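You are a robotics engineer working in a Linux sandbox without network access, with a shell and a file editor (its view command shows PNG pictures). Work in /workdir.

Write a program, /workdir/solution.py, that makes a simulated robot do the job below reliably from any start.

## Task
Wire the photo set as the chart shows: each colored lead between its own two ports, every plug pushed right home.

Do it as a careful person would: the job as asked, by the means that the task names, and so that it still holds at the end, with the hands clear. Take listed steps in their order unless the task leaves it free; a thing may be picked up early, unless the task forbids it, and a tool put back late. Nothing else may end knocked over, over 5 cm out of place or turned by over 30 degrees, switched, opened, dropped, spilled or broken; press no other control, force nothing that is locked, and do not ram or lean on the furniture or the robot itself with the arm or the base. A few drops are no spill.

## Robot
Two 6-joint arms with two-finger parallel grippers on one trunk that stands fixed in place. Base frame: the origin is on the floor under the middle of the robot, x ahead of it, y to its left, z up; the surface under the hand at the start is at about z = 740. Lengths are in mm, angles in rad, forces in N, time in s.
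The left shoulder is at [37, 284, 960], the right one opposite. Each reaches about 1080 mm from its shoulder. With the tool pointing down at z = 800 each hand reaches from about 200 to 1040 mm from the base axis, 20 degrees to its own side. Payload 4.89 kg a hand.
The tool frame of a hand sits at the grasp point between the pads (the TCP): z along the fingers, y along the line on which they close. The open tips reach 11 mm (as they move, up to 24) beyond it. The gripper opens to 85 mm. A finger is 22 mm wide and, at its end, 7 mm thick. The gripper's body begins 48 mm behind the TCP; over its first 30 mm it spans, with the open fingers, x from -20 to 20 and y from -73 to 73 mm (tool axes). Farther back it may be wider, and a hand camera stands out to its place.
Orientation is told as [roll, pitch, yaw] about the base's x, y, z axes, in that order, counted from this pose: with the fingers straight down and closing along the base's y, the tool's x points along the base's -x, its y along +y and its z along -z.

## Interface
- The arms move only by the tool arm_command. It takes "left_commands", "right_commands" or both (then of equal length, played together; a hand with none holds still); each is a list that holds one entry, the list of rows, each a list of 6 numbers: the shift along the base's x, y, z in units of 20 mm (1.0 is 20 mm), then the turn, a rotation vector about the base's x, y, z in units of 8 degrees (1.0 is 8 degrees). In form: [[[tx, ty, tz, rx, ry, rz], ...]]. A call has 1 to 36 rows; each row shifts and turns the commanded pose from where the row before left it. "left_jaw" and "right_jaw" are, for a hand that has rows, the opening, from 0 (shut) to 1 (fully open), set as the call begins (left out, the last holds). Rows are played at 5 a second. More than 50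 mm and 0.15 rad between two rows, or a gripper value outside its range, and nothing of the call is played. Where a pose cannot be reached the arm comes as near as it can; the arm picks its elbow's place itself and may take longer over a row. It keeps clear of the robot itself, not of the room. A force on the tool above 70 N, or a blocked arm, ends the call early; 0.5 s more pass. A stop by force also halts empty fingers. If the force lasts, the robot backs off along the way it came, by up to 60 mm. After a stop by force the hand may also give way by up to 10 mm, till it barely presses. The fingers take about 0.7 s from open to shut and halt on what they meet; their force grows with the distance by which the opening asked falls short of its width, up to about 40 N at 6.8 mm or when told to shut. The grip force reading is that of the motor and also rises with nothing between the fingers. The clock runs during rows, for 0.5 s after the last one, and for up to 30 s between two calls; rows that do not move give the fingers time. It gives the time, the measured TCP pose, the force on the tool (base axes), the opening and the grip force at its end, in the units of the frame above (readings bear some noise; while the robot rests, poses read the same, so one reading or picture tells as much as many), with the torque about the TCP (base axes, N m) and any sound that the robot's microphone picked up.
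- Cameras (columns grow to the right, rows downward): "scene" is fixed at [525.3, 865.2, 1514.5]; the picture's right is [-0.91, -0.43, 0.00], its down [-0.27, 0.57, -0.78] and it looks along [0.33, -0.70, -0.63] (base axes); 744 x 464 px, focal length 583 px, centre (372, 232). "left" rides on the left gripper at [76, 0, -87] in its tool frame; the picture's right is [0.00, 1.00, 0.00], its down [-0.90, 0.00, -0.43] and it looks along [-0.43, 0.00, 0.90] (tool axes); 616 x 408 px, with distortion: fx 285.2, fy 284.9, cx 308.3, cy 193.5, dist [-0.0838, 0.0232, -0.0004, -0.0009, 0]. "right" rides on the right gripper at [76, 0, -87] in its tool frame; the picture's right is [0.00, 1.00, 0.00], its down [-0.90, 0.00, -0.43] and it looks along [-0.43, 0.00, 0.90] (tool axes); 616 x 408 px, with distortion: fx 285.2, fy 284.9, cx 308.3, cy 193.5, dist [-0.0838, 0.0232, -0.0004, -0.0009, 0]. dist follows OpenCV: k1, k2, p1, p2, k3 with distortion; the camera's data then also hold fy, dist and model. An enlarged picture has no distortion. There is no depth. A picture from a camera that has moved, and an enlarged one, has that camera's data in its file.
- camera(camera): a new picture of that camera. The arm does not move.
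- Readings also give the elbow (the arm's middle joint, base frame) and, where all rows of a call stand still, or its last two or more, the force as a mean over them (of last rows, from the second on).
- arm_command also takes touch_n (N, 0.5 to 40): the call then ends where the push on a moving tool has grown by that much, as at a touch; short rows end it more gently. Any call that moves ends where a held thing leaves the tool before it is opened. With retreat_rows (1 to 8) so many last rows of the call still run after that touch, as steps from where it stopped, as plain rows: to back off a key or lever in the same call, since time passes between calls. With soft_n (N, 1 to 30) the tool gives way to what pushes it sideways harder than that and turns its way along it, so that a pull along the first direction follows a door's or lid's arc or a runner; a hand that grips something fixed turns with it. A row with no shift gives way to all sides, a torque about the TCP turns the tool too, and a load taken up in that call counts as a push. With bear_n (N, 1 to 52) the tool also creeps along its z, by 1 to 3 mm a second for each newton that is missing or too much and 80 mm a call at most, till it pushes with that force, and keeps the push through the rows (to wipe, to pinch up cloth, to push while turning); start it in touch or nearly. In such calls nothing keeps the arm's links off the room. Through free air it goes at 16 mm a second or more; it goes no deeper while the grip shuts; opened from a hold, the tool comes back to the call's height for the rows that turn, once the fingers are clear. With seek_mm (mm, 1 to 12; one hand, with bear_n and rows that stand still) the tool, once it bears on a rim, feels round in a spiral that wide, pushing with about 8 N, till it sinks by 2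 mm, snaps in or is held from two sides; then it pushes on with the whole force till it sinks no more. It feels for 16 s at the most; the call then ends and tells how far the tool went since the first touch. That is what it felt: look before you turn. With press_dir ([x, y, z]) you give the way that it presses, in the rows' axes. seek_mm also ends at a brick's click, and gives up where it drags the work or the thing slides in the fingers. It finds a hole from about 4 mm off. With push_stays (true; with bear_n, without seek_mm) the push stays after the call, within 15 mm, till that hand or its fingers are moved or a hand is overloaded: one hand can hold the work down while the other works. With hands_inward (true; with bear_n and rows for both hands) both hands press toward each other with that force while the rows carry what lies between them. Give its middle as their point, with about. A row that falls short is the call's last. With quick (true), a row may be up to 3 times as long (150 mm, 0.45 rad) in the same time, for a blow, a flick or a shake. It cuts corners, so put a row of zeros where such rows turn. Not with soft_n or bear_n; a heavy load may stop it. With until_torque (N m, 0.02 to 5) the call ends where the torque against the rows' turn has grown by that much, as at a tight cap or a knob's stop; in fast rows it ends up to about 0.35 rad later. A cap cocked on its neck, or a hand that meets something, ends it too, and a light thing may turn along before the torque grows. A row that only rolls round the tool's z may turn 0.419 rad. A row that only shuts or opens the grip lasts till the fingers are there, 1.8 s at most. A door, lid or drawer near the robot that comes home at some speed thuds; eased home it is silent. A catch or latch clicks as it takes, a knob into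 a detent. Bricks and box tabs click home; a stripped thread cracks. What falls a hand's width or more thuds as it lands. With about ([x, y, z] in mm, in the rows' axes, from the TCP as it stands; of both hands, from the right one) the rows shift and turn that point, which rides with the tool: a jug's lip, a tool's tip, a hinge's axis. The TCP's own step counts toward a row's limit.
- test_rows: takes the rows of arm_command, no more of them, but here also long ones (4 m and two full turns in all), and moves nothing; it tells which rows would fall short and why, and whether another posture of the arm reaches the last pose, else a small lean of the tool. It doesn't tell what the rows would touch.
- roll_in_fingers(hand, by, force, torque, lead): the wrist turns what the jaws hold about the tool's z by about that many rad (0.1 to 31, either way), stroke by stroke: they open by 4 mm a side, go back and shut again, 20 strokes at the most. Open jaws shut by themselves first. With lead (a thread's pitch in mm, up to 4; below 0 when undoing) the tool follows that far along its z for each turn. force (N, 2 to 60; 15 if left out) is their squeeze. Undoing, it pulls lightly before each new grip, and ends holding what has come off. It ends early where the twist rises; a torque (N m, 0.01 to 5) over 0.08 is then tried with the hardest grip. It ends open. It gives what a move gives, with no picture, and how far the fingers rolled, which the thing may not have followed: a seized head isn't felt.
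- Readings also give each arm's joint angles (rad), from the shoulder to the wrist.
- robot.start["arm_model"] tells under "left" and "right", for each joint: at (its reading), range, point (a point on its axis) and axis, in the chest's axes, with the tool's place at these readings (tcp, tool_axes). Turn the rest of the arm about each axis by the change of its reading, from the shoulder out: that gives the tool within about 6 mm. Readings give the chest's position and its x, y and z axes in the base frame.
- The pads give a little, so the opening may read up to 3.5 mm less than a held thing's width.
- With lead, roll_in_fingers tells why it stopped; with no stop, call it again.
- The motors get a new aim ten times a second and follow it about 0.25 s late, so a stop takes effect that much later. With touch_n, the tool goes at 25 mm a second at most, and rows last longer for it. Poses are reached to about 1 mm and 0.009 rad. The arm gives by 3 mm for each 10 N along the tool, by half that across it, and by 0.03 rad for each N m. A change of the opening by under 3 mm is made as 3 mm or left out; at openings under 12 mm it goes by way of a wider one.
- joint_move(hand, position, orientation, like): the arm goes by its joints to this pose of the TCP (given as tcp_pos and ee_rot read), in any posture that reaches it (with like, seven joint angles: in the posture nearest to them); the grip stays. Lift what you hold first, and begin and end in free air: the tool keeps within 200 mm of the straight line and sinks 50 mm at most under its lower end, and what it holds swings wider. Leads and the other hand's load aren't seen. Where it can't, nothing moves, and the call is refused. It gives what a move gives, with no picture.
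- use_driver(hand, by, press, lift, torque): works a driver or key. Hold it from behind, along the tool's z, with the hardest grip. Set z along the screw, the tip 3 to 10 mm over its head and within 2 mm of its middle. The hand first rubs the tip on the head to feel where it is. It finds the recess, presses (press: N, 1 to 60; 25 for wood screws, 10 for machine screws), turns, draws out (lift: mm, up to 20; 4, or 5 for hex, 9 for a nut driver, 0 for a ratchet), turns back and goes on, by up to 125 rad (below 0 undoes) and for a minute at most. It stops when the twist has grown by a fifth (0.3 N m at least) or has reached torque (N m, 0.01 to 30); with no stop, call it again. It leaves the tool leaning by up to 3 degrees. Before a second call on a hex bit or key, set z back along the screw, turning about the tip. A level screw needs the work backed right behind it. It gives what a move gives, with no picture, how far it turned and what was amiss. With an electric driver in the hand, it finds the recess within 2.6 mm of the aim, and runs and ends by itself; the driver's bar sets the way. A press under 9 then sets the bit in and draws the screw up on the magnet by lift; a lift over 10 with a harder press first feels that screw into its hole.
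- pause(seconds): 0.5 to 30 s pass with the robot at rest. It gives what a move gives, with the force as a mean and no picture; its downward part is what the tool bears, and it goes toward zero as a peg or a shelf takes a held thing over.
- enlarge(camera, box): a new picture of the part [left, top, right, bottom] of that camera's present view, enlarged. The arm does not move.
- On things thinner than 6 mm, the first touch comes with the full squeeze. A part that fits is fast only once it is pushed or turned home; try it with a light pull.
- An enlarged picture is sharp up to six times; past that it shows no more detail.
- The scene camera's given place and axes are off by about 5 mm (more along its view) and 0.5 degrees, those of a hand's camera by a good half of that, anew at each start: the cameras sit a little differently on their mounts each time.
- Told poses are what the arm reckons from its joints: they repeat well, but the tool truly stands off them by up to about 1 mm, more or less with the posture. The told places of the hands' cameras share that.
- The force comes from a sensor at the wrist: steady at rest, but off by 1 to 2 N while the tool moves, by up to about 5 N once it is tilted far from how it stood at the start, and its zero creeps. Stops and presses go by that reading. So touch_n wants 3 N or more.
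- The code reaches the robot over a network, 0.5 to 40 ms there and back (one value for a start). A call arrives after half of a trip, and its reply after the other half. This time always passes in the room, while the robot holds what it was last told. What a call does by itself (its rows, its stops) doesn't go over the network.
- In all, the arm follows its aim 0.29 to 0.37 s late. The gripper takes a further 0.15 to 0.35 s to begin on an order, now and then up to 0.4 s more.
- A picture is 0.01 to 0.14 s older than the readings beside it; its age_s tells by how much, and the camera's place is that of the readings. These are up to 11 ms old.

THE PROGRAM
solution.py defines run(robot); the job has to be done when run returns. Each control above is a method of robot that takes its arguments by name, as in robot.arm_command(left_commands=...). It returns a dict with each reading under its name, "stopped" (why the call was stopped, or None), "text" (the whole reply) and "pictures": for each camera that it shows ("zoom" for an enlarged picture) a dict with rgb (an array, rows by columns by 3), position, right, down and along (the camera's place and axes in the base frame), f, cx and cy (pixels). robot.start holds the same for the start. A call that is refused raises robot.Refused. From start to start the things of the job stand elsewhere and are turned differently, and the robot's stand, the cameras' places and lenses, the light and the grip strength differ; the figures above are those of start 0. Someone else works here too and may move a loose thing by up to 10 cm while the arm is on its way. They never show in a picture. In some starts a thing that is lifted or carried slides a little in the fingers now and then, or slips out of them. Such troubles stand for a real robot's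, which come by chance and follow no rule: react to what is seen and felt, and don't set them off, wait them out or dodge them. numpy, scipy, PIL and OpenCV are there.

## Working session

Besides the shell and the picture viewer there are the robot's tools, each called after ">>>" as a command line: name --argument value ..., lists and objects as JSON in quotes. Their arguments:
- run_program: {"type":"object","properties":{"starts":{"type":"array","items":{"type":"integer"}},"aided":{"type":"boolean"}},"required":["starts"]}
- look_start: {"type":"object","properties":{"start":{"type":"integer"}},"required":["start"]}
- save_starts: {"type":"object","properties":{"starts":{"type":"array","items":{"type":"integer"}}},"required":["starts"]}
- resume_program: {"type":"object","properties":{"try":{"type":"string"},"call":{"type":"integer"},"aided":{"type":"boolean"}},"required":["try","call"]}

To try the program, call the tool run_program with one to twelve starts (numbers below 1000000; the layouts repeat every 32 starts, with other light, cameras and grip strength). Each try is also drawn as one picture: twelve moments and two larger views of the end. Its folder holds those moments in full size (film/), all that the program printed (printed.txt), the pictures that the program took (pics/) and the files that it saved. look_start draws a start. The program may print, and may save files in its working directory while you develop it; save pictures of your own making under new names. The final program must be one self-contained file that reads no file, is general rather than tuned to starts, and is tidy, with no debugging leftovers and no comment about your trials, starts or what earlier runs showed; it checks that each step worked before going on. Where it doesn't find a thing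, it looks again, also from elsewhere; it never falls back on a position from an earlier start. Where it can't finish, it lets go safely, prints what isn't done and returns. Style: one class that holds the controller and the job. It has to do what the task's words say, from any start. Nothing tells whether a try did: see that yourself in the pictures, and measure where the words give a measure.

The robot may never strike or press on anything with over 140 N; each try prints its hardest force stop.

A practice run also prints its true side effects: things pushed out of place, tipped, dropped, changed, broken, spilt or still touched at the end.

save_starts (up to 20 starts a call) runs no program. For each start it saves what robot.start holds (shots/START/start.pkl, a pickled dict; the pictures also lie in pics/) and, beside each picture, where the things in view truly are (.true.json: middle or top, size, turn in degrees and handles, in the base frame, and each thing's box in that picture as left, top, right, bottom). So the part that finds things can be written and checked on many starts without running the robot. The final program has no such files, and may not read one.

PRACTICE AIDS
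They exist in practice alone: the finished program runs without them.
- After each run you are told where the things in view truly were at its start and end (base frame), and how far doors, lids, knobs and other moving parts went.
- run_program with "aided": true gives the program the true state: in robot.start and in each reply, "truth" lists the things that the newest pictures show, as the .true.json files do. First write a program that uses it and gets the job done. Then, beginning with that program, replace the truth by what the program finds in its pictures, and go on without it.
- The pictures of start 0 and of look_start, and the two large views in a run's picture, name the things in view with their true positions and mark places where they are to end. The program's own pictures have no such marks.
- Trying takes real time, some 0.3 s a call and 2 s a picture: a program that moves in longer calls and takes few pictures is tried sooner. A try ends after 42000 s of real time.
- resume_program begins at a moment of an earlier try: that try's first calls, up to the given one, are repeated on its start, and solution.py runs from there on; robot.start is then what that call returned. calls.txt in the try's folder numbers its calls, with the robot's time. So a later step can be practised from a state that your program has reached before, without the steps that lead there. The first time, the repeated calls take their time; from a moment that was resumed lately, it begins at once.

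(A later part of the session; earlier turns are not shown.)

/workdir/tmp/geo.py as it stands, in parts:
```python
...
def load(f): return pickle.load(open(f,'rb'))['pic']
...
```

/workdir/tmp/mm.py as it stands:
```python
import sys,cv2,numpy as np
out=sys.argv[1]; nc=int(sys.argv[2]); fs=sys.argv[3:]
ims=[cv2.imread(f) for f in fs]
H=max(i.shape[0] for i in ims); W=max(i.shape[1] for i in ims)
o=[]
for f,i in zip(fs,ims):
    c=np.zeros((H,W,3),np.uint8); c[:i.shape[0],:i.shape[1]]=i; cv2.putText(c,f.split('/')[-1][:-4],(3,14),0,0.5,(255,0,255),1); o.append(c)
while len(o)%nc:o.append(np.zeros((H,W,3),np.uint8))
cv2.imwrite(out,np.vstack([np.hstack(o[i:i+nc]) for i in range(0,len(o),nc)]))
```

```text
truly, at the start (base frame, mm): yellow lead middle [828.0, 371.0, 742.0]; yellow plug middle [768.0, 249.0, 746.0], turned 165.0 degrees; yellow plug middle [820.0, 235.0, 746.0], turned 165.0 degrees; green lead middle [714.0, 289.0, 742.0]; green plug middle [646.0, 171.0, 746.0], turned 162.0 degrees; green plug middle [697.0, 154.0, 746.0], turned 162.0 degrees; red lead middle [763.0, -289.0, 742.0]; red plug middle [723.0, -159.0, 746.0], turned 6.0 degrees; red plug middle [776.0, -154.0, 746.0], turned 6.0 degrees; blue lead middle [775.0, -193.0, 749.0]; blue plug middle [674.0, -101.0, 746.0], turned 32.0 degrees; blue plug middle [720.0, -72.0, 746.0], turned 32.0 degrees
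truly, at the end (base frame, mm): yellow lead middle [828.0, 371.0, 742.0]; yellow plug middle [768.0, 249.0, 746.0], turned 165.0 degrees; yellow plug middle [820.0, 235.0, 746.0], turned 165.0 degrees; green lead middle [714.0, 289.0, 742.0]; green plug middle [646.0, 171.0, 746.0], turned 162.0 degrees; green plug middle [697.0, 154.0, 746.0], turned 162.0 degrees; red lead middle [763.0, -289.0, 742.0]; red plug middle [723.0, -159.0, 746.0], turned 6.0 degrees; red plug middle [776.0, -154.0, 746.0], turned 6.0 degrees; blue lead middle [775.0, -193.0, 749.0]; blue plug middle [674.0, -101.0, 746.0], turned 32.0 degrees; blue plug middle [720.0, -72.0, 746.0], turned 32.0 degrees
min z 1020.0
move left [ 560.  420. 1020.] err [-0.1  0.5  0.2] [ 0. -2.  0.] F [0.1, -0.6, 0.3] w 85.2 t 3.5
min z 1020.0
move right [ 560. -420. 1020.] err [-0.2 -0.3 -0.3] [2. 0. 0.] F [-0.2, 0.2, 0.4] w 85.2 t 6.6
min z 1023.0655339334038
move left [ 768.6   30.  1037.7] err [-0.58 -0.1  -0.48] [ 2.  2. -4.] F [-0.6, -0.3, -0.5] w 85.2 t 12.9
min z 997.8947791564939
move left [800.1  89.5 997.9] err [-0.15  0.78  0.01] [ 0. -2.  0.] F [-1.2, -1.3, 0.1] w 85.2 t 17.2
min z 980.4152168928199
move left [828.8  15.2 980.4] err [ 0.55 -1.29 -0.42] [-3. -3.  4.] F [0.5, -0.4, -0.3] w 85.2 t 25.1
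min z 931.2964731946957
move left [752.2  65.6 931.6] err [-0.56  0.39  0.4 ] [ 2. -5. -0.] F [-0.7, -1.5, -1.3] w 85.2 t 34.5
min z 933.1350011029604
move left [ 782.1  260.  1030.7] err [-0.   -0.1  -0.55] [-2.  3. -2.] F [0.2, -0.3, -0.1] w 85.2 t 39.8
min z 976.6956519653704
move left [755.1 303.2 976.7] err [ 0.12 -0.36  1.  ] [1. 3. 3.] F [-0.6, -0.6, 0.2] w 85.2 t 45.3
min z 970.6373568321522
move left [748.  221.8 976.7] err [ 0.34  0.38 -0.6 ] [ 0.  3. -1.] F [0.3, -0.3, -0.9] w 85.2 t 52.0
min z 978.1160995152749
move left [ 560.  420. 1020.] err [-0.3 -0.2 -0.2] [ 2. -2.  2.] F [0.4, -0.3, 0.0] w 85.2 t 58.7
min z 1022.057313046128
move right [ 768.6  -30.  1037.7] err [-0.68  0.1   0.32] [ 0.  3. -6.] F [-0.2, -1.1, -0.4] w 85.2 t 64.9
min z 997.8947791564939
move right [800.1 -89.5 997.9] err [-0.15 -0.48  0.31] [-1. -1.  3.] F [-0.4, -0.2, -0.2] w 85.2 t 69.2
min z 980.4152168928199
move right [828.8 -15.2 980.4] err [0.05 1.09 0.28] [-2. -6.  2.] F [0.1, -0.6, -0.1] w 85.2 t 77.1
min z 931.3131978301135
move right [752.2 -65.6 931.6] err [ 0.14  0.21 -0.9 ] [1. 6. 4.] F [-0.4, -1.3, 0.2] w 85.2 t 86.4
min z 932.6712147380234
move right [ 782.1 -260.  1030.7] err [-0.1  -0.5   0.25] [-7. -4.  3.] F [0.4, -0.1, -0.4] w 85.2 t 91.7
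min z 976.6956519653704
move right [ 755.1 -303.2  976.7] err [ 0.02 -0.04 -0.1 ] [ 1.  5. -2.] F [-0.3, 0.2, 0.3] w 85.2 t 97.2
min z 970.0580287471573
move right [ 748.  -221.8  976.7] err [ 0.94  0.42 -0.1 ] [-4. -1. -1.] F [0.3, -0.9, -0.4] w 85.2 t 103.9
min z 978.8886315205675
move right [ 560. -420. 1020.] err [-0.2 -0.2  0. ] [-4. -2. -5.] F [0.1, 0.4, 0.0] w 85.2 t 110.8
real 83.33958625793457

start 7: the program ran to its end; ended at 112 s after 34 calls; force stops 0; side effects: none; picture: runs/008_start7/film.png
truly, at the start (base frame, mm): yellow lead middle [789.0, 361.0, 743.0]; yellow plug middle [798.0, 221.0, 746.0], turned -169.0 degrees; yellow plug middle [842.0, 242.0, 746.0], turned -176.0 degrees; green lead middle [737.0, 360.0, 743.0]; green plug middle [680.0, 248.0, 746.0], turned 177.0 degrees; green plug middle [727.0, 216.0, 746.0], turned 165.0 degrees; red lead middle [727.0, -234.0, 742.0]; red plug middle [680.0, -121.0, 746.0], turned 29.0 degrees; red plug middle [727.0, -95.0, 746.0], turned 29.0 degrees; blue lead middle [775.0, -336.0, 742.0]; blue plug middle [777.0, -200.0, 746.0], turned -12.0 degrees; blue plug middle [830.0, -211.0, 746.0], turned -12.0 degrees
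truly, at the end (base frame, mm): yellow lead middle [789.0, 361.0, 743.0]; yellow plug middle [798.0, 221.0, 746.0], turned -169.0 degrees; yellow plug middle [842.0, 242.0, 746.0], turned -176.0 degrees; green lead middle [737.0, 360.0, 743.0]; green plug middle [680.0, 248.0, 746.0], turned 177.0 degrees; green plug middle [727.0, 216.0, 746.0], turned 165.0 degrees; red lead middle [727.0, -234.0, 742.0]; red plug middle [680.0, -121.0, 746.0], turned 29.0 degrees; red plug middle [727.0, -95.0, 746.0], turned 29.0 degrees; blue lead middle [775.0, -336.0, 742.0]; blue plug middle [777.0, -200.0, 746.0], turned -12.0 degrees; blue plug middle [830.0, -211.0, 746.0], turned -12.0 degrees
min z 1020.0
move left [ 560.  420. 1020.] err [-0.5 -0.1 -0.2] [-2.  0.  0.] F [-0.2, -0.1, -0.1] w 85.2 t 2.7
min z 1020.0
move right [ 560. -420. 1020.] err [ 0.1 -0.2  0. ] [ 0. -2.  0.] F [-0.1, 0.0, -0.4] w 85.2 t 6.8
min z 1021.6658149318516
move left [ 768.6   30.  1037.7] err [-0.38  0.2   0.42] [-0.  0.  2.] F [0.1, -0.2, -0.5] w 85.2 t 13.1
min z 997.8947791564939
move left [800.1  89.5 997.9] err [-0.05  0.28  0.11] [-0. -6. -1.] F [0.0, -0.4, -0.1] w 85.2 t 17.4
min z 980.4152168928199
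move left [828.8  15.2 980.4] err [ 0.75 -0.39 -0.32] [-1.  1.  1.] F [0.4, 0.0, -0.2] w 85.2 t 25.4
min z 931.3312857067433
move left [752.2  65.6 931.6] err [-0.16 -0.31 -0.  ] [0. 1. 0.] F [0.2, -1.8, -0.3] w 85.2 t 34.8
min z 932.7410075497576
move left [ 782.1  260.  1030.7] err [-0.3   0.1   0.45] [-4. -0.  2.] F [0.0, -0.1, 0.0] w 85.2 t 40.1
min z 976.6956519653704
move left [755.1 303.2 976.7] err [0.32 0.24 0.5 ] [ 5. -1. -3.] F [0.0, -0.5, -0.1] w 85.2 t 45.6
min z 970.4960102509716
move left [748.  221.8 976.7] err [ 0.24 -0.22 -0.7 ] [ 1. -4. -1.] F [0.5, -0.1, -0.4] w 85.2 t 52.3
min z 979.0430995173427
move left [ 560.  420. 1020.] err [-0.1  0.4 -0.1] [5. 0. 5.] F [0.4, 0.2, 0.3] w 85.2 t 59.2
min z 1022.155229214552
move right [ 768.6  -30.  1037.7] err [-0.18 -0.3  -0.08] [2. 4. 3.] F [-0.2, 1.0, 0.8] w 85.2 t 65.5
min z 997.8947791564939
move right [800.1 -89.5 997.9] err [-0.35 -0.18 -0.29] [ 0. -3. -2.] F [0.2, 1.3, 0.3] w 85.2 t 69.9
min z 980.4152168928199
move right [828.8 -15.2 980.4] err [0.45 0.49 0.68] [ 3. -2.  1.] F [-0.6, 0.0, 0.6] w 85.2 t 77.8
min z 931.2508923362893
move right [752.2 -65.6 931.6] err [-0.36  0.41 -1.  ] [ 1. -4. -3.] F [0.5, 2.4, 0.9] w 85.2 t 87.2
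min z 931.9093908014537
move right [ 782.1 -260.  1030.7] err [-0.4  -0.3   1.25] [ 0. -2.  3.] F [0.2, -0.2, 0.0] w 85.2 t 92.5
min z 976.6956519653704
move right [ 755.1 -303.2  976.7] err [ 0.52 -0.14 -0.3 ] [-3.  2. -0.] F [0.2, 1.2, 0.4] w 85.2 t 98.0
min z 970.2415208694177
move right [ 748.  -221.8  976.7] err [-1.06  0.02 -0.4 ] [ 2.  3. -4.] F [-0.1, -0.5, 0.5] w 85.2 t 104.8
min z 978.1358851853854
move right [ 560. -420. 1020.] err [ 0.1  0.  -0.5] [ 2. -7.  0.] F [0.5, -0.5, 0.3] w 85.2 t 111.5
real 86.75726199150085

start 12: the program ran to its end; ended at 111 s after 34 calls; force stops 0; side effects: none; picture: runs/008_start12/film.png
truly, at the start (base frame, mm): yellow lead middle [886.0, 385.0, 742.0]; yellow plug middle [802.0, 278.0, 746.0], turned 153.0 degrees; yellow plug middle [850.0, 254.0, 746.0], turned 153.0 degrees; green lead middle [679.0, 361.0, 742.0]; green plug middle [670.0, 226.0, 746.0], turned -172.0 degrees; green plug middle [724.0, 233.0, 746.0], turned -172.0 degrees; red lead middle [772.0, -286.0, 742.0]; red plug middle [711.0, -165.0, 746.0], turned 15.0 degrees; red plug middle [763.0, -151.0, 746.0], turned 15.0 degrees; blue lead middle [788.0, -216.0, 747.0]; blue plug middle [768.0, -91.0, 747.0], turned 3.0 degrees; blue plug middle [822.0, -88.0, 746.0], turned 3.0 degrees
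truly, at the end (base frame, mm): yellow lead middle [886.0, 385.0, 742.0]; yellow plug middle [802.0, 278.0, 746.0], turned 153.0 degrees; yellow plug middle [850.0, 254.0, 746.0], turned 153.0 degrees; green lead middle [679.0, 361.0, 742.0]; green plug middle [670.0, 226.0, 746.0], turned -172.0 degrees; green plug middle [724.0, 233.0, 746.0], turned -172.0 degrees; red lead middle [772.0, -286.0, 742.0]; red plug middle [711.0, -165.0, 746.0], turned 15.0 degrees; red plug middle [763.0, -151.0, 746.0], turned 15.0 degrees; blue lead middle [788.0, -216.0, 747.0]; blue plug middle [768.0, -91.0, 747.0], turned 3.0 degrees; blue plug middle [822.0, -88.0, 746.0], turned 3.0 degrees
min z 1020.0
move left [ 560.  420. 1020.] err [0.  0.8 0.5] [-2. -2. -0.] F [0.1, -0.1, -0.4] w 85.2 t 2.3
min z 1020.0
move right [ 560. -420. 1020.] err [-0.6  0.4 -0.4] [ 2. -0. -2.] F [-0.1, 0.2, 0.1] w 85.2 t 5.8
min z 1023.2763816031394
move left [ 768.6   30.  1037.7] err [ 0.42 -0.4   0.02] [-2.  5.  3.] F [-0.7, 1.2, -0.7] w 85.2 t 12.1
min z 997.8947791564939
move left [800.1  89.5 997.9] err [-0.25  0.58 -0.19] [-3. -5. -5.] F [-1.0, 1.6, -1.5] w 85.2 t 16.5
min z 980.4152168928199
move left [828.8  15.2 980.4] err [ 0.15 -0.59 -0.42] [-4. -1. -3.] F [-0.2, 0.3, -1.0] w 85.2 t 24.4
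min z 931.1878262782662
move left [752.2  65.6 931.6] err [-0.46 -0.21  0.8 ] [3. 2. 6.] F [0.8, 2.7, -1.1] w 85.2 t 33.9
min z 933.8385946769638
move left [ 782.1  260.  1030.7] err [ 0.2   0.3  -0.45] [-2. -5. -0.] F [0.1, 0.3, -1.7] w 85.2 t 39.0
min z 976.6956519653704
move left [755.1 303.2 976.7] err [ 0.22 -0.16  0.4 ] [ 6.  1. -1.] F [-0.1, 1.2, -0.9] w 85.2 t 44.6
min z 970.8972313302949
move left [748.  221.8 976.7] err [-0.16  0.38 -0.1 ] [ 4. -6.  3.] F [0.8, -0.1, 0.5] w 85.2 t 51.4
min z 979.3500412484366
move left [ 560.  420. 1020.] err [-0.1 -0.7 -0.2] [ 2.  4. -2.] F [0.5, 0.9, -0.5] w 85.2 t 58.3
min z 1022.7556307065805
move right [ 768.6  -30.  1037.7] err [ 0.32 -0.5   0.32] [2. 3. 3.] F [-0.9, -0.8, 0.1] w 85.2 t 64.6
min z 997.8947791564939
move right [800.1 -89.5 997.9] err [ 0.05 -0.28 -0.19] [-2. -7. -1.] F [-0.4, -0.9, 0.6] w 85.2 t 69.0
min z 980.4152168928199
move right [828.8 -15.2 980.4] err [ 0.25  0.59 -0.22] [ 1. -2. -3.] F [-0.9, -0.9, -0.2] w 85.2 t 76.9
min z 931.2765619884149
move right [752.2 -65.6 931.6] err [0.14 0.21 0.4 ] [-1. -0.  2.] F [-0.8, -0.9, 0.4] w 85.2 t 86.4
min z 932.7359968351797
move right [ 782.1 -260.  1030.7] err [-0.7  -0.1   0.25] [ 4. -0. -2.] F [-0.1, -0.3, 0.0] w 85.2 t 91.8
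min z 976.6956519653704
move right [ 755.1 -303.2  976.7] err [ 0.72 -0.04  0.2 ] [-7. -4.  0.] F [0.0, -0.5, 0.4] w 85.2 t 97.3
min z 970.4463424079682
move right [ 748.  -221.8  976.7] err [-0.46  0.02 -0.3 ] [ 4. -3.  3.] F [-1.0, -0.5, -0.7] w 85.2 t 104.2
min z 979.3029075451266
move right [ 560. -420. 1020.] err [ 0.3 -0.4  0. ] [ 2. -7. -5.] F [-0.1, 0.2, -0.6] w 85.2 t 111.0
real 84.66346764564514

start 17: the program ran to its end; ended at 110 s after 34 calls; force stops 0; side effects: none; picture: runs/008_start17/film.png
truly, at the start (base frame, mm): yellow lead middle [782.0, 374.0, 742.0]; yellow plug middle [787.0, 238.0, 746.0], turned -167.0 degrees; yellow plug middle [839.0, 250.0, 746.0], turned -167.0 degrees; green lead middle [618.0, 313.0, 740.0]; green plug middle [649.0, 180.0, 746.0], turned -155.0 degrees; green plug middle [698.0, 203.0, 746.0], turned -155.0 degrees; red lead middle [748.0, -182.0, 747.0]; red plug middle [667.0, -77.0, 746.0], turned 25.0 degrees; red plug middle [715.0, -53.0, 746.0], turned 25.0 degrees; blue lead middle [750.0, -293.0, 742.0]; blue plug middle [776.0, -160.0, 746.0], turned -23.0 degrees; blue plug middle [826.0, -180.0, 746.0], turned -23.0 degrees
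truly, at the end (base frame, mm): yellow lead middle [782.0, 374.0, 742.0]; yellow plug middle [787.0, 238.0, 746.0], turned -167.0 degrees; yellow plug middle [839.0, 250.0, 746.0], turned -167.0 degrees; green lead middle [618.0, 313.0, 740.0]; green plug middle [649.0, 180.0, 746.0], turned -155.0 degrees; green plug middle [698.0, 203.0, 746.0], turned -155.0 degrees; red lead middle [748.0, -182.0, 747.0]; red plug middle [667.0, -77.0, 746.0], turned 25.0 degrees; red plug middle [715.0, -53.0, 746.0], turned 25.0 degrees; blue lead middle [750.0, -293.0, 742.0]; blue plug middle [776.0, -160.0, 746.0], turned -23.0 degrees; blue plug middle [826.0, -180.0, 746.0], turned -23.0 degrees
min z 1020.0
move left [ 560.  420. 1020.] err [-0.4  0.4 -0.5] [-2.  0. -2.] F [0.0, -0.6, 0.0] w 85.2 t 2.5
min z 1020.0
move right [ 560. -420. 1020.] err [ 0.3 -0.1 -0.5] [2. 0. 0.] F [-0.1, 0.7, 0.0] w 85.2 t 5.4
min z 1022.6168897743712
move left [ 768.6   30.  1037.7] err [ 0.02  0.5  -0.38] [-0.  7.  5.] F [-1.3, 0.3, 0.5] w 85.2 t 11.6
min z 997.8947791564939
move left [800.1  89.5 997.9] err [ 0.05 -0.02  0.01] [-5. -5. -5.] F [-2.0, -0.3, 1.2] w 85.2 t 16.0
min z 980.4152168928199
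move left [828.8  15.2 980.4] err [ 0.05 -0.59  0.58] [-3.  2.  3.] F [-0.1, -0.1, 0.2] w 85.2 t 23.9
min z 931.278372189849
move left [752.2  65.6 931.6] err [-0.26 -0.71 -0.  ] [-1. -2.  2.] F [-2.3, -0.2, 1.4] w 85.2 t 33.3
min z 933.6704895812152
move left [ 782.1  260.  1030.7] err [-0.    0.6  -0.35] [-1. -0.  2.] F [0.4, -0.9, 0.4] w 85.2 t 38.6
min z 976.6956519653704
move left [755.1 303.2 976.7] err [ 0.22 -0.56  0.5 ] [-2.  2. -3.] F [-0.6, 0.0, 1.2] w 85.2 t 44.1
min z 970.0735826873666
move left [748.  221.8 976.7] err [0.34 0.68 0.5 ] [-1. -2. -2.] F [0.7, -0.6, -0.2] w 85.2 t 50.9
min z 978.984941462074
move left [ 560.  420. 1020.] err [-0.3  0.2 -1.1] [ 3. -0. -2.] F [0.1, -0.2, 0.0] w 85.2 t 57.6
min z 1022.7726006096018
move right [ 768.6  -30.  1037.7] err [-0.28 -0.2   0.32] [ 0. -2.  0.] F [0.1, 1.1, 0.4] w 85.2 t 63.9
min z 997.8947791564939
move right [800.1 -89.5 997.9] err [ 0.35 -0.48  0.31] [ 1.  1. -1.] F [0.7, -0.1, -0.3] w 85.2 t 68.2
min z 980.4152168928199
move right [828.8 -15.2 980.4] err [-0.45  1.39  0.58] [ 1.  1. -2.] F [-0.5, 0.8, -0.5] w 85.2 t 76.1
min z 931.2796015045693
move right [752.2 -65.6 931.6] err [ 0.74 -0.39 -0.4 ] [-5. -2.  1.] F [0.0, 1.1, 1.0] w 85.2 t 85.5
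min z 932.3049929559634
move right [ 782.1 -260.  1030.7] err [-0.5  -0.8  -0.25] [ 7. -3. -2.] F [0.3, 0.0, 0.3] w 85.2 t 90.8
min z 976.6956519653704
move right [ 755.1 -303.2  976.7] err [0.72 0.06 1.  ] [-4.  2. -0.] F [0.3, 0.2, 0.7] w 85.2 t 96.4
min z 970.6640555601872
move right [ 748.  -221.8  976.7] err [-1.16  0.12 -0.8 ] [-3.  0. -1.] F [-0.3, 0.6, -0.5] w 85.2 t 103.1
min z 978.4041555677264
move right [ 560. -420. 1020.] err [0.6 0.2 0.3] [-1. -2.  4.] F [1.3, 0.6, 0.0] w 85.2 t 109.8
real 87.09367299079895

start 19: the program ran to its end; ended at 111 s after 34 calls; force stops 0; side effects: none; picture: runs/008_start19/film.png
truly, at the start (base frame, mm): yellow lead middle [804.0, 339.0, 742.0]; yellow plug middle [790.0, 203.0, 746.0], turned -175.0 degrees; yellow plug middle [844.0, 209.0, 746.0], turned -175.0 degrees; green lead middle [731.0, 406.0, 742.0]; green plug middle [707.0, 272.0, 746.0], turned -179.0 degrees; green plug middle [761.0, 274.0, 746.0], turned -179.0 degrees; red lead middle [808.0, -274.0, 743.0]; red plug middle [759.0, -146.0, 746.0], turned 11.0 degrees; red plug middle [813.0, -140.0, 746.0], turned 9.0 degrees; blue lead middle [824.0, -338.0, 754.0]; blue plug middle [814.0, -200.0, 749.0], turned 4.0 degrees; blue plug middle [862.0, -213.0, 746.0], turned -22.0 degrees
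truly, at the end (base frame, mm): yellow lead middle [804.0, 339.0, 742.0]; yellow plug middle [790.0, 203.0, 746.0], turned -175.0 degrees; yellow plug middle [844.0, 209.0, 746.0], turned -175.0 degrees; green lead middle [731.0, 406.0, 742.0]; green plug middle [707.0, 272.0, 746.0], turned -179.0 degrees; green plug middle [761.0, 274.0, 746.0], turned -179.0 degrees; red lead middle [808.0, -274.0, 743.0]; red plug middle [759.0, -146.0, 746.0], turned 11.0 degrees; red plug middle [813.0, -140.0, 746.0], turned 9.0 degrees; blue lead middle [824.0, -338.0, 754.0]
min z 1020.0
move left [ 560.  420. 1020.] err [-0.2  0.   0. ] [-2.  0. -2.] F [0.0, -0.2, 0.8] w 85.2 t 3.2
min z 1020.0
move right [ 560. -420. 1020.] err [-0.3  0.   0.1] [-0. -1. -2.] F [0.7, 0.0, 0.0] w 85.2 t 6.7
min z 1022.0726269597434
move left [ 768.6   30.  1037.7] err [ 0.02  0.4  -0.08] [2. 2. 3.] F [-1.1, 0.3, -0.3] w 85.2 t 12.9
min z 997.8947791564939
move left [800.1  89.5 997.9] err [ 0.45  0.28 -0.29] [-3.  4. -0.] F [-1.3, 1.3, 0.8] w 85.2 t 17.3
min z 980.4152168928199
move left [828.8  15.2 980.4] err [-0.75 -0.69 -0.02] [ 0. -0.  0.] F [-1.2, 0.0, 0.3] w 85.2 t 25.2
min z 931.2640530752378
move left [752.2  65.6 931.6] err [ 0.14 -0.21  1.  ] [ 3. -3.  3.] F [-2.5, 1.9, -0.8] w 85.2 t 34.6
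min z 932.963970176265
move left [ 782.1  260.  1030.7] err [-0.3  -0.4   0.35] [-5.  0. -3.] F [-0.3, -0.1, 0.4] w 85.2 t 40.0
min z 976.6956519653704
move left [755.1 303.2 976.7] err [-0.08  0.04 -0.3 ] [ 1. -2.  4.] F [-0.8, 0.7, 0.8] w 85.2 t 45.5
min z 970.520150734836
move left [748.  221.8 976.7] err [0.64 0.58 0.1 ] [ 0. -0. -5.] F [-0.2, -0.3, 0.0] w 85.2 t 52.2
min z 978.8677899602322
move left [ 560.  420. 1020.] err [-0.5  0.4 -0.3] [-2. -0.  3.] F [-0.4, -0.1, 0.1] w 85.2 t 59.0
min z 1023.1466936093739
move right [ 768.6  -30.  1037.7] err [-0.38 -0.7  -0.28] [-0.  1.  5.] F [0.0, -0.3, 0.7] w 85.2 t 65.3
min z 997.8947791564939
move right [800.1 -89.5 997.9] err [ 0.05 -0.28  0.41] [ 1. -5. -5.] F [0.2, 0.5, 0.5] w 85.2 t 69.6
min z 980.4152168928199
move right [828.8 -15.2 980.4] err [-0.05  0.99  0.38] [ 3. -3.  3.] F [0.6, -0.6, 0.1] w 85.2 t 77.5
min z 931.2482285940662
move right [752.2 -65.6 931.6] err [ 0.74  0.11 -0.6 ] [-0.  0. -2.] F [0.4, 0.0, 0.6] w 85.2 t 87.1
min z 932.2357275363265
move right [ 782.1 -260.  1030.7] err [-0.2   0.2   0.05] [0. 2. 0.] F [-0.3, 0.6, 0.2] w 85.2 t 92.4
min z 976.6956519653704
move right [ 755.1 -303.2  976.7] err [ 0.22 -0.44  0.2 ] [-1. -2. -3.] F [0.1, 0.6, 0.9] w 85.2 t 97.9
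min z 970.1526834783768
move right [ 748.  -221.8  976.7] err [ 0.44 -0.38  0.  ] [ 0. -2.  4.] F [0.1, -0.3, 0.3] w 85.2 t 104.6
min z 979.4158546793105
move right [ 560. -420. 1020.] err [ 0.2  0.2 -0.7] [ 3.  1. -2.] F [-0.1, 0.6, 0.7] w 85.2 t 111.4
real 82.90366673469543

start 24: the program ran to its end; ended at 110 s after 34 calls; force stops 0; side effects: none; picture: runs/008_start24/film.png
truly, at the start (base frame, mm): yellow lead middle [789.0, 463.0, 744.0]; yellow plug middle [801.0, 317.0, 746.0], turned -169.0 degrees; yellow plug middle [850.0, 356.0, 746.0], turned -173.0 degrees; green lead middle [744.0, 468.0, 743.0]; green plug middle [661.0, 367.0, 746.0], turned 150.0 degrees; green plug middle [697.0, 338.0, 746.0], turned 161.0 degrees; red lead middle [655.0, -210.0, 742.0]; red plug middle [659.0, -74.0, 746.0], turned -13.0 degrees; red plug middle [712.0, -87.0, 746.0], turned -13.0 degrees; blue lead middle [783.0, -226.0, 742.0]; blue plug middle [784.0, -90.0, 746.0], turned -12.0 degrees; blue plug middle [837.0, -101.0, 746.0], turned -12.0 degrees
truly, at the end (base frame, mm): yellow lead middle [789.0, 463.0, 744.0]; yellow plug middle [801.0, 317.0, 746.0], turned -169.0 degrees; yellow plug middle [850.0, 356.0, 746.0], turned -173.0 degrees; green lead middle [744.0, 468.0, 743.0]; green plug middle [661.0, 367.0, 746.0], turned 150.0 degrees; green plug middle [697.0, 338.0, 746.0], turned 161.0 degrees; red lead middle [655.0, -210.0, 742.0]; red plug middle [659.0, -74.0, 746.0], turned -13.0 degrees; red plug middle [712.0, -87.0, 746.0], turned -13.0 degrees; blue lead middle [783.0, -226.0, 742.0]; blue plug middle [784.0, -90.0, 746.0], turned -12.0 degrees; blue plug middle [837.0, -101.0, 746.0],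 turned -12.0 degrees
min z 1020.0
move left [ 560.  420. 1020.] err [0.1 0.1 0.1] [-0. -2. -2.] F [0.5, 0.0, 0.2] w 85.3 t 2.3
min z 1004.8857525654188
move right [ 560. -420. 1020.] err [-0.5  0.6 -0.2] [2. 0. 0.] F [0.7, 0.4, -0.1] w 85.3 t 6.3
min z 1022.3413267648127
move left [ 768.6   30.  1037.7] err [-0.48  0.3  -0.68] [-2.  0.  6.] F [1.3, 1.5, -0.7] w 85.3 t 12.5
min z 997.8947791564939
move left [800.1  89.5 997.9] err [-0.05  0.18  0.61] [-1.  1. -1.] F [1.1, 0.9, 0.1] w 85.3 t 16.8
min z 980.4152168928199
move left [828.8  15.2 980.4] err [ 0.45 -0.89 -0.22] [ 2. -0. -1.] F [0.5, 0.7, -0.4] w 85.3 t 24.7
min z 931.2120236217585
move left [752.2  65.6 931.6] err [ 0.14  0.29 -0.3 ] [ 1. -0. -3.] F [2.1, 2.4, -0.4] w 85.3 t 34.0
min z 932.0352104488992
move left [ 782.1  260.  1030.7] err [-1.   -0.2  -0.35] [ 0. -2.  2.] F [0.4, -0.3, -0.3] w 85.3 t 39.2
min z 976.6956519653704
move left [755.1 303.2 976.7] err [0.42 0.34 1.  ] [ 4.  0. -1.] F [1.1, 0.6, -0.3] w 85.3 t 44.7
min z 971.0302999905875
move left [748.  221.8 976.7] err [-0.66 -1.12  0.1 ] [ 2.  1. -3.] F [0.6, 0.5, -0.8] w 85.3 t 51.4
min z 979.942562801484
move left [ 560.  420. 1020.] err [-0.3 -0.4 -1.2] [0. 0. 5.] F [0.6, -0.2, -0.3] w 85.3 t 58.0
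min z 1022.1977383118444
move right [ 768.6  -30.  1037.7] err [-0.48  0.    0.32] [-3.  0. -5.] F [-0.5, -0.1, -0.1] w 85.3 t 64.3
min z 997.8947791564939
move right [800.1 -89.5 997.9] err [ 0.45  0.62 -0.39] [-1. -1.  1.] F [-0.9, 0.4, 0.0] w 85.3 t 68.5
min z 980.4152168928199
move right [828.8 -15.2 980.4] err [0.35 0.19 0.28] [ 2. -1.  2.] F [0.0, -0.7, -0.1] w 85.3 t 76.4
min z 931.3680270297962
move right [752.2 -65.6 931.6] err [-0.66 -0.09  0.1 ] [ 8. -1. -1.] F [-0.5, 0.0, -0.9] w 85.3 t 85.7
min z 933.1351233064769
move right [ 782.1 -260.  1030.7] err [ 0.3   0.3  -0.35] [-0.  2.  6.] F [-0.3, 0.3, 0.0] w 85.3 t 91.0
min z 976.6956519653704
move right [ 755.1 -303.2  976.7] err [ 0.22 -0.44  0.3 ] [-2.  1. -5.] F [-0.1, 0.1, 0.1] w 85.3 t 96.4
min z 970.4533892089305
move right [ 748.  -221.8  976.7] err [ 0.24  1.22 -0.3 ] [ 1. -2.  7.] F [-0.4, -0.8, -0.4] w 85.3 t 103.1
min z 978.8909615041513
move right [ 560. -420. 1020.] err [-0.1 -0.3 -0.7] [-4. -5. -5.] F [0.7, -0.3, -0.4] w 85.3 t 109.8
real 82.8754415512085

start 25: the program ran to its end; ended at 112 s after 34 calls; force stops 0; side effects: none; picture: runs/008_start25/film.png
truly, at the start (base frame, mm): yellow lead middle [821.0, 441.0, 743.0]; yellow plug middle [776.0, 312.0, 746.0], turned 171.0 degrees; yellow plug middle [829.0, 305.0, 746.0], turned 172.0 degrees; green lead middle [737.0, 328.0, 742.0]; green plug middle [655.0, 220.0, 746.0], turned 154.0 degrees; green plug middle [703.0, 196.0, 746.0], turned 154.0 degrees; red lead middle [818.0, -291.0, 742.0]; red plug middle [770.0, -164.0, 746.0], turned 10.0 degrees; red plug middle [823.0, -156.0, 746.0], turned 10.0 degrees; blue lead middle [756.0, -136.0, 743.0]; blue plug middle [667.0, -39.0, 746.0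], turned 36.0 degrees; blue plug middle [710.0, -7.0, 746.0], turned 36.0 degrees; sample mug middle [1033.0, 102.0, 830.0], turned -70.0 degrees
truly, at the end (base frame, mm): yellow lead middle [821.0, 441.0, 743.0]; yellow plug middle [776.0, 312.0, 746.0], turned 171.0 degrees; yellow plug middle [829.0, 305.0, 746.0], turned 172.0 degrees; green lead middle [737.0, 328.0, 742.0]; green plug middle [655.0, 220.0, 746.0], turned 154.0 degrees; green plug middle [703.0, 196.0, 746.0], turned 154.0 degrees; red lead middle [818.0, -291.0, 742.0]; red plug middle [770.0, -164.0, 746.0], turned 10.0 degrees; red plug middle [823.0, -156.0, 746.0], turned 10.0 degrees; blue lead middle [756.0, -136.0, 743.0]; blue plug middle [667.0, -39.0, 746.0], turned 36.0 degrees; blue plug middle [710.0, -7.0, 746.0], turned 36.0 degrees
min z 1000.9086604811846
move left [ 560.  420. 1020.] err [-0.6 -0.1 -0.2] [-2. -2. -2.] F [0.3, -0.4, -0.7] w 85.1 t 3.2
min z 1020.0
move right [ 560. -420. 1020.] err [-0.3  0.  -0.2] [ 2. -2. -2.] F [0.5, 0.2, -0.7] w 85.1 t 6.7
min z 1022.3870783224012
move left [ 768.6   30.  1037.7] err [ 0.02  0.5  -0.18] [-0.  1.  7.] F [0.4, -0.7, 0.2] w 85.1 t 13.0
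min z 997.8947791564939
move left [800.1  89.5 997.9] err [-0.45  0.18  0.41] [-3.  0. -5.] F [-0.8, -0.2, -0.4] w 85.1 t 17.4
min z 980.4152168928199
move left [828.8  15.2 980.4] err [ 0.35 -0.39 -0.52] [ 0. -0.  0.] F [0.2, -0.6, 0.1] w 85.1 t 25.4
min z 931.1812819018869
move left [752.2  65.6 931.6] err [ 0.34 -0.01  0.8 ] [1. 3. 0.] F [0.0, -1.7, -0.5] w 85.1 t 34.9
min z 933.837907242765
move left [ 782.1  260.  1030.7] err [-0.4  -0.1  -0.45] [-0. -5. -2.] F [0.3, 0.0, -0.6] w 85.1 t 40.2
min z 976.6956519653704
move left [755.1 303.2 976.7] err [ 1.02  0.04 -0.2 ] [3. 4. 3.] F [-0.6, 0.1, -1.0] w 85.1 t 45.8
min z 969.8620785633016
move left [748.  221.8 976.7] err [-1.66  0.08  0.  ] [ 3.  0. -0.] F [0.2, -0.9, 0.9] w 85.1 t 52.6
min z 979.5926830802578
move left [ 560.  420. 1020.] err [ 0.   0.1 -0.4] [ 0. -3.  2.] F [0.3, -0.1, -0.7] w 85.1 t 59.4
min z 1022.5735407879293
move right [ 768.6  -30.  1037.7] err [-0.58 -0.3   0.02] [-7. -4. -2.] F [0.7, 0.4, 0.2] w 85.1 t 65.7
min z 997.8947791564939
move right [800.1 -89.5 997.9] err [ 0.45  0.12 -0.09] [-3.  5. -1.] F [-0.2, -0.5, 0.5] w 85.1 t 70.1
min z 980.4152168928199
move right [828.8 -15.2 980.4] err [-0.25  0.19 -0.22] [-2.  1.  6.] F [0.5, -0.4, 0.0] w 85.1 t 78.1
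min z 931.2079831441408
move right [752.2 -65.6 931.6] err [-0.16  0.21 -0.2 ] [ 5.  2. -5.] F [0.4, 0.3, 0.6] w 85.1 t 87.6
min z 932.8694872646943
move right [ 782.1 -260.  1030.7] err [ 0.2  -0.3   0.85] [2. 0. 9.] F [0.2, 0.2, -0.3] w 85.1 t 93.0
min z 976.6956519653704
move right [ 755.1 -303.2  976.7] err [-0.18  0.06 -0.6 ] [ 4. -2. -5.] F [-0.2, -0.3, 0.7] w 85.1 t 98.5
min z 970.3329374574273
move right [ 748.  -221.8  976.7] err [0.84 0.42 0.3 ] [1. 5. 1.] F [0.7, -0.2, 0.2] w 85.1 t 105.3
min z 979.2033344174645
move right [ 560. -420. 1020.] err [-0.6  0.1 -0.8] [ 4. -2. -5.] F [0.7, -0.3, 0.0] w 85.1 t 112.1
real 87.19894671440125

start 29: the program ran to its end; ended at 112 s after 34 calls; force stops 0; side effects: none; picture: runs/008_start29/film.png
truly, at the start (base frame, mm): yellow lead middle [735.0, 327.0, 743.0]; yellow plug middle [797.0, 207.0, 747.0], turned -142.0 degrees; yellow plug middle [840.0, 240.0, 747.0], turned -142.0 degrees; green lead middle [768.0, 294.0, 744.0]; green plug middle [685.0, 186.0, 746.0], turned 156.0 degrees; green plug middle [734.0, 163.0, 746.0], turned 155.0 degrees; red lead middle [759.0, -302.0, 742.0]; red plug middle [664.0, -205.0, 746.0], turned 33.0 degrees; red plug middle [710.0, -176.0, 746.0], turned 33.0 degrees; blue lead middle [904.0, -230.0, 756.0]; blue plug middle [800.0, -147.0, 746.0], turned 32.0 degrees; blue plug middle [846.0, -118.0, 746.0], turned 32.0 degrees
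truly, at the end (base frame, mm): yellow lead middle [735.0, 327.0, 743.0]; yellow plug middle [797.0, 207.0, 747.0], turned -142.0 degrees; yellow plug middle [840.0, 240.0, 747.0], turned -142.0 degrees; green lead middle [768.0, 294.0, 744.0]; green plug middle [685.0, 186.0, 746.0], turned 156.0 degrees; green plug middle [734.0, 163.0, 746.0], turned 155.0 degrees; red lead middle [759.0, -302.0, 742.0]; red plug middle [664.0, -205.0, 746.0], turned 33.0 degrees; red plug middle [710.0, -176.0, 746.0], turned 33.0 degrees; blue lead middle [904.0, -230.0, 756.0]; blue plug middle [800.0, -147.0, 746.0], turned 32.0 degrees; blue plug middle [846.0, -118.0, 746.0], turned 32.0 degrees
min z 1018.1306856562622
move left [ 560.  420. 1020.] err [-0.4  0.1  0.1] [-2.  0.  0.] F [-0.8, -0.9, -0.9] w 85.2 t 2.8
min z 1020.0
move right [ 560. -420. 1020.] err [-0.3 -0.4  0.3] [4. 0. 1.] F [0.0, 0.1, 0.1] w 85.2 t 6.1
min z 1023.1052643500492
move left [ 768.6   30.  1037.7] err [-0.18  0.2  -0.08] [4. 3. 5.] F [0.1, -1.2, -2.1] w 85.2 t 12.4
min z 997.8947791564939
move left [800.1  89.5 997.9] err [ 0.45  0.28 -0.29] [-3. -3. -5.] F [0.5, -0.8, -0.1] w 85.2 t 16.8
min z 980.4152168928199
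move left [828.8  15.2 980.4] err [ 0.35 -0.79 -0.12] [-2.  1.  2.] F [-0.3, -1.1, -1.2] w 85.2 t 24.8
min z 931.2270342760769
move left [752.2  65.6 931.6] err [-0.06  0.59  0.1 ] [1. 2. 1.] F [1.0, -1.6, -1.9] w 85.2 t 34.3
min z 934.0452910567474
move left [ 782.1  260.  1030.7] err [-0.4  -0.3   0.05] [-5. -7. -1.] F [-0.1, -1.4, 0.2] w 85.2 t 39.7
min z 976.6956519653704
move left [755.1 303.2 976.7] err [-0.28  0.04  0.1 ] [ 4. -3. -3.] F [0.2, -0.2, -0.3] w 85.2 t 45.3
min z 970.6750487167536
move left [748.  221.8 976.7] err [ 1.14 -0.22  0.2 ] [-3. -4.  2.] F [-0.4, -0.4, -0.9] w 85.2 t 52.1
min z 979.4576240071195
move left [ 560.  420. 1020.] err [ 0.   0.3 -0.3] [ 2.  5. -0.] F [-0.1, -0.1, -0.4] w 85.2 t 59.1
min z 1022.8888787270021
move right [ 768.6  -30.  1037.7] err [0.12 0.8  0.02] [-4.  1. -1.] F [0.9, -0.9, 1.6] w 85.2 t 65.4
min z 997.8947791564939
move right [800.1 -89.5 997.9] err [-0.05 -1.18 -0.69] [ 1.  3. -3.] F [-0.1, 0.2, 2.4] w 85.2 t 69.8
min z 980.4152168928199
move right [828.8 -15.2 980.4] err [-0.35  0.79  0.28] [-3.  4.  6.] F [1.1, -1.2, 1.0] w 85.2 t 77.8
min z 931.2796390712248
move right [752.2 -65.6 931.6] err [-0.06 -0.19 -0.2 ] [ 7.  1. -1.] F [1.4, 0.0, 4.1] w 85.2 t 87.3
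min z 932.7095788925493
move right [ 782.1 -260.  1030.7] err [-0.   -0.1   0.45] [-0.  2.  2.] F [0.4, -0.2, 0.2] w 85.2 t 92.7
min z 976.6956519653704
move right [ 755.1 -303.2  976.7] err [0.02 0.16 0.1 ] [ 1. -5.  1.] F [0.2, 0.0, 1.4] w 85.2 t 98.2
min z 970.3847028683617
move right [ 748.  -221.8  976.7] err [ 0.64 -0.58 -0.4 ] [ 2.  4. -1.] F [1.8, -1.2, 0.6] w 85.2 t 105.0
min z 978.4826003354685
move right [ 560. -420. 1020.] err [-0.4  0.3  0.1] [ 5. -3.  2.] F [0.7, 0.0, 0.4] w 85.2 t 111.8
real 82.37135148048401

start 30: the program ran to its end; ended at 108 s after 34 calls; force stops 0; side effects: none; picture: runs/008_start30/film.png
truly, at the start (base frame, mm): yellow lead middle [763.0, 185.0, 742.0]; yellow plug middle [661.0, 91.0, 746.0], turned 162.0 degrees; yellow plug middle [712.0, 74.0, 746.0], turned 162.0 degrees; green lead middle [742.0, 327.0, 742.0]; green plug middle [690.0, 202.0, 746.0], turned 169.0 degrees; green plug middle [743.0, 191.0, 746.0], turned 169.0 degrees; red lead middle [697.0, -192.0, 742.0]; red plug middle [662.0, -61.0, 746.0], turned 3.0 degrees; red plug middle [716.0, -58.0, 746.0], turned 3.0 degrees; blue lead middle [862.0, -318.0, 742.0]; blue plug middle [791.0, -202.0, 746.0], turned 20.0 degrees; blue plug middle [842.0, -183.0, 746.0], turned 20.0 degrees
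truly, at the end (base frame, mm): yellow lead middle [763.0, 185.0, 742.0]; yellow plug middle [661.0, 91.0, 746.0], turned 162.0 degrees; yellow plug middle [712.0, 74.0, 746.0], turned 162.0 degrees; green lead middle [742.0, 327.0, 742.0]; green plug middle [690.0, 202.0, 746.0], turned 169.0 degrees; green plug middle [743.0, 191.0, 746.0], turned 169.0 degrees; red lead middle [697.0, -192.0, 742.0]; red plug middle [662.0, -61.0, 746.0], turned 3.0 degrees; red plug middle [716.0, -58.0, 746.0], turned 3.0 degrees; blue lead middle [862.0, -318.0, 742.0]; blue plug middle [791.0, -202.0, 746.0], turned 20.0 degrees; blue plug middle [842.0, -183.0, 746.0], turned 20.0 degrees
min z 1002.1162280632133
move left [ 560.  420. 1020.] err [-0.1  0.1 -0.3] [-2.  0.  0.] F [-0.5, -0.2, 0.2] w 85.1 t 1.9
min z 997.9876583513906
move right [ 560. -420. 1020.] err [0.  0.2 0.3] [ 2. -2. -1.] F [-1.2, 0.2, -0.1] w 85.1 t 4.1
min z 1022.2344422656714
move left [ 768.6   30.  1037.7] err [0.12 0.4  0.72] [ 0. -2.  4.] F [-0.7, 0.9, 0.8] w 85.1 t 10.4
min z 997.8947791564939
move left [800.1  89.5 997.9] err [ 0.25  0.68 -0.39] [ 3.  0. -7.] F [-0.9, 0.8, 1.4] w 85.1 t 14.7
min z 980.4152168928199
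move left [828.8  15.2 980.4] err [-0.05 -0.99 -0.52] [-1. -2.  1.] F [-0.4, 0.4, 0.3] w 85.1 t 22.6
min z 931.2432508375794
move left [752.2  65.6 931.6] err [-0.56 -0.01  0.2 ] [-2.  2.  2.] F [-1.3, 1.1, 1.3] w 85.1 t 31.9
min z 933.7344029500861
move left [ 782.1  260.  1030.7] err [-0.5  -0.4   0.05] [ 1. -4. -5.] F [0.3, 0.0, 0.2] w 85.1 t 37.2
min z 976.6956519653704
move left [755.1 303.2 976.7] err [0.52 0.04 0.4 ] [1. 3. 4.] F [0.2, 0.7, 2.3] w 85.1 t 42.7
min z 970.4037817997204
move left [748.  221.8 976.7] err [ 0.04  0.18 -0.4 ] [ 1.  4. -1.] F [-0.6, 0.3, -0.6] w 85.1 t 49.4
min z 979.5961855121636
move left [ 560.  420. 1020.] err [-0.1 -0.2 -0.4] [-2. -0.  2.] F [0.1, -0.3, 0.1] w 85.1 t 56.1
min z 1022.9385180562188
move right [ 768.6  -30.  1037.7] err [ 0.42 -0.3  -0.58] [-2.  2. -3.] F [0.4, 0.2, 0.2] w 85.1 t 62.3
min z 997.8947791564939
move right [800.1 -89.5 997.9] err [-0.55 -0.38  0.41] [-2.  4.  1.] F [-0.2, -0.4, 0.3] w 85.1 t 66.6
min z 980.4152168928199
move right [828.8 -15.2 980.4] err [0.05 0.29 0.48] [-5. -3.  1.] F [-0.5, -0.2, 0.2] w 85.1 t 74.5
min z 931.2759541796879
move right [752.2 -65.6 931.6] err [-0.26 -0.59 -0.3 ] [ 3. -1. -0.] F [1.4, -0.1, 0.9] w 85.1 t 83.8
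min z 932.457547061463
move right [ 782.1 -260.  1030.7] err [0.5  0.   0.05] [ 2. -2.  4.] F [-1.2, 0.6, 0.0] w 85.1 t 89.1
min z 976.6956519653704
move right [ 755.1 -303.2  976.7] err [-0.18 -0.24  0.5 ] [-4.  6. -1.] F [-0.7, -0.2, 0.4] w 85.1 t 94.6
min z 970.776767196407
move right [ 748.  -221.8  976.7] err [ 0.34 -0.08  0.  ] [ 0.  3. -3.] F [-0.4, 0.7, 0.2] w 85.1 t 101.3
min z 978.2660636709575
move right [ 560. -420. 1020.] err [-0.4  0.1  0.3] [ 0. -9.  5.] F [-0.5, -0.1, -0.5] w 85.1 t 108.0
real 85.10468220710754
```

```bash
cd /workdir; python3 tmp/mm.py tmp/v.png 2 runs/008_start19/{left0,right2,right3,right4}.png
```

```text
(no output)
```

View /workdir/tmp/v.png

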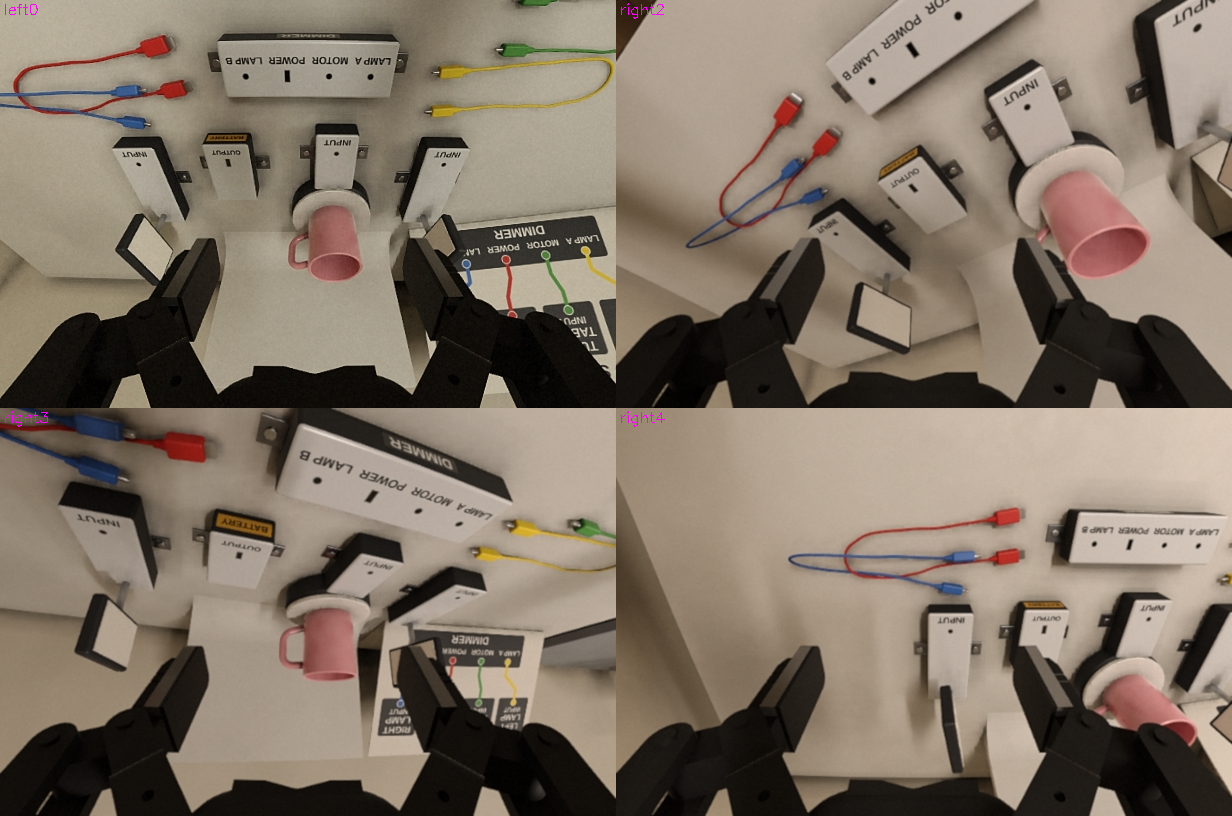

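```bash
cd /workdir/tmp; cat > ports.py <<'E'
from base2 import *
from scipy.optimize import least_squares
from scipy import ndimage as ndi
import glob
def project(v,P):
    c=(np.asarray(P,float)-v['position'])@np.c_[v['right'],v['down'],v['along']]
    z=np.maximum(c[...,2],1); x=c[...,0]/z; y=c[...,1]/z
    if 'dist' in v:
        k1,k2,p1,p2,k3=v['dist']; r=x*x+y*y; g=1+r*(k1+r*(k2+r*k3))
        x,y=x*g+2*p1*x*y+p2*(r+2*x*x),y*g+p1*(r+2*y*y)+2*p2*x*y
    return np.stack([v['cx']+v['f']*x,v['cy']+v.get('fy',v['f'])*y],-1)
def plan(v,img,z,x0,x1,y0,y1,res):
    X,Y=np.meshgrid(np.arange(x0,x1,res),np.arange(y0,y1,res),indexing='ij')
    uv=project(v,np.stack([X,Y,np.full_like(X,z)],-1)).astype('f')-HALF
    return cv2.remap(img,uv[...,0],uv[...,1],cv2.INTER_LINEAR)
HALF=0.5
def holes(v,res=0.5,x0=700,y0=-400):
    g=plan(v,v['rgb'].astype('f').max(2),774,x0,1020,y0,450,res)
    bg=cv2.morphologyEx(g,cv2.MORPH_CLOSE,cv2.getStructuringElement(cv2.MORPH_ELLIPSE,(29,29)))
    dark=1-g/(bg+1)
    n,lab,st,ce=cv2.connectedComponentsWithStats(((dark>0.42)&(bg>50)).astype('u1'))
    out=[]
    for i in range(1,n):
        l,t,w,h,A=st[i]; A*=res*res
        if not 15<A<130 or max(w,h)*res>19 or l<12 or t<12: continue
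        sl=np.s_[t-6:t+h+6,l-6:l+w+6]; m=(lab[sl]==i).astype('u1')
        if m.shape!=(h+12,w+12): continue
        near=cv2.dilate(m,np.ones((7,7),'u1'))>0; ring=(cv2.dilate(m,np.ones((13,13),'u1'))>0)&~near
        white=np.median(g[sl][ring])
        if np.percentile(g[sl][ring],5)<0.8*white: continue
        hull=cv2.contourArea(cv2.convexHull(np.argwhere(m)))*res*res
        if A<0.9*hull: continue
        wgt=np.clip(1-g[sl]/white-0.15,0,0.45)*near
        c=np.array(ndi.center_of_mass(wgt))+[t-6,l-6]
        out.append([x0+c[0]*res,y0+c[1]*res,A,h*res,w*res,dark[sl][m>0].max()])
    return np.array(out).reshape(-1,6)
NOM=np.array([[790,52],[790,4],[790,-44],[790,-92],[916,180],[900,20],[906,-110],[916,-240]],float)
if __name__=='__main__':
    for d in sorted(glob.glob('../runs/008_*')):
        v=pickle.load(open(d+'/left0.pkl','rb'))['pic']
        H=holes(v); H=H[np.lexsort((H[:,1],H[:,0]>850))]
        print(d[-7:],' '.join(f'({a:.0f},{b:.0f}|{c:.0f})' for a,b,c,*_ in H))
E
python3 ports.py
```

```text
_start0 (793,-92|36) (792,-44|79) (792,5|36) (792,53|36) (921,-270|31) (919,-134|76) (902,22|32) (920,184|33)
_start1 (790,-46|30) (790,3|70) (791,52|31) (772,84|17) (791,101|30) (918,-228|23) (917,-91|64) (902,67|24) (922,230|22)
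start12 (735,-218|26) (757,-123|32) (792,11|33) (792,59|72) (792,107|32) (774,139|22) (792,156|32) (920,-167|26) (918,-32|68) (902,124|26) (920,286|25)
start17 (786,-38|32) (786,10|71) (786,58|32) (785,107|33) (914,-216|27) (912,-81|70) (895,75|28) (913,237|27) (869,241|16)
start19 (754,-120|28) (791,-42|36) (791,6|80) (791,53|36) (773,84|26) (791,100|38) (916,-217|34) (914,-84|79) (898,69|33) (916,226|34)
start24 (724,-86|35) (794,55|26) (794,103|66) (794,150|25) (794,198|25) (778,226|38) (919,-120|19) (917,13|56) (902,166|17) (899,198|63) (877,324|19)
start25 (787,8|32) (787,56|70) (787,105|32) (768,136|20) (786,153|32) (916,-171|25) (913,-35|67) (896,121|26) (914,282|23)
start29 (790,-41|38) (790,8|83) (790,57|38) (790,106|39) (919,-222|39) (917,-85|82) (901,73|35) (920,237|37)
_start3 (840,-123|22) (789,-44|32) (789,4|74) (789,53|31) (771,84|17) (789,101|31) (918,-224|23) (916,-87|68) (899,69|24) (917,230|23)
start30 (788,-42|35) (788,6|78) (788,55|35) (788,104|37) (916,-221|31) (914,-85|77) (899,71|30) (917,234|31)
_start6 (723,-167|18) (788,-43|32) (788,5|77) (787,53|32) (769,84|20) (787,101|30) (915,-222|26) (913,-86|67) (896,69|25) (914,228|24)
_start7 (748,-270|17) (790,-48|34) (790,1|79) (790,50|32) (772,82|21) (790,99|34) (920,-231|28) (918,-93|72) (901,66|28) (920,228|26)
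```

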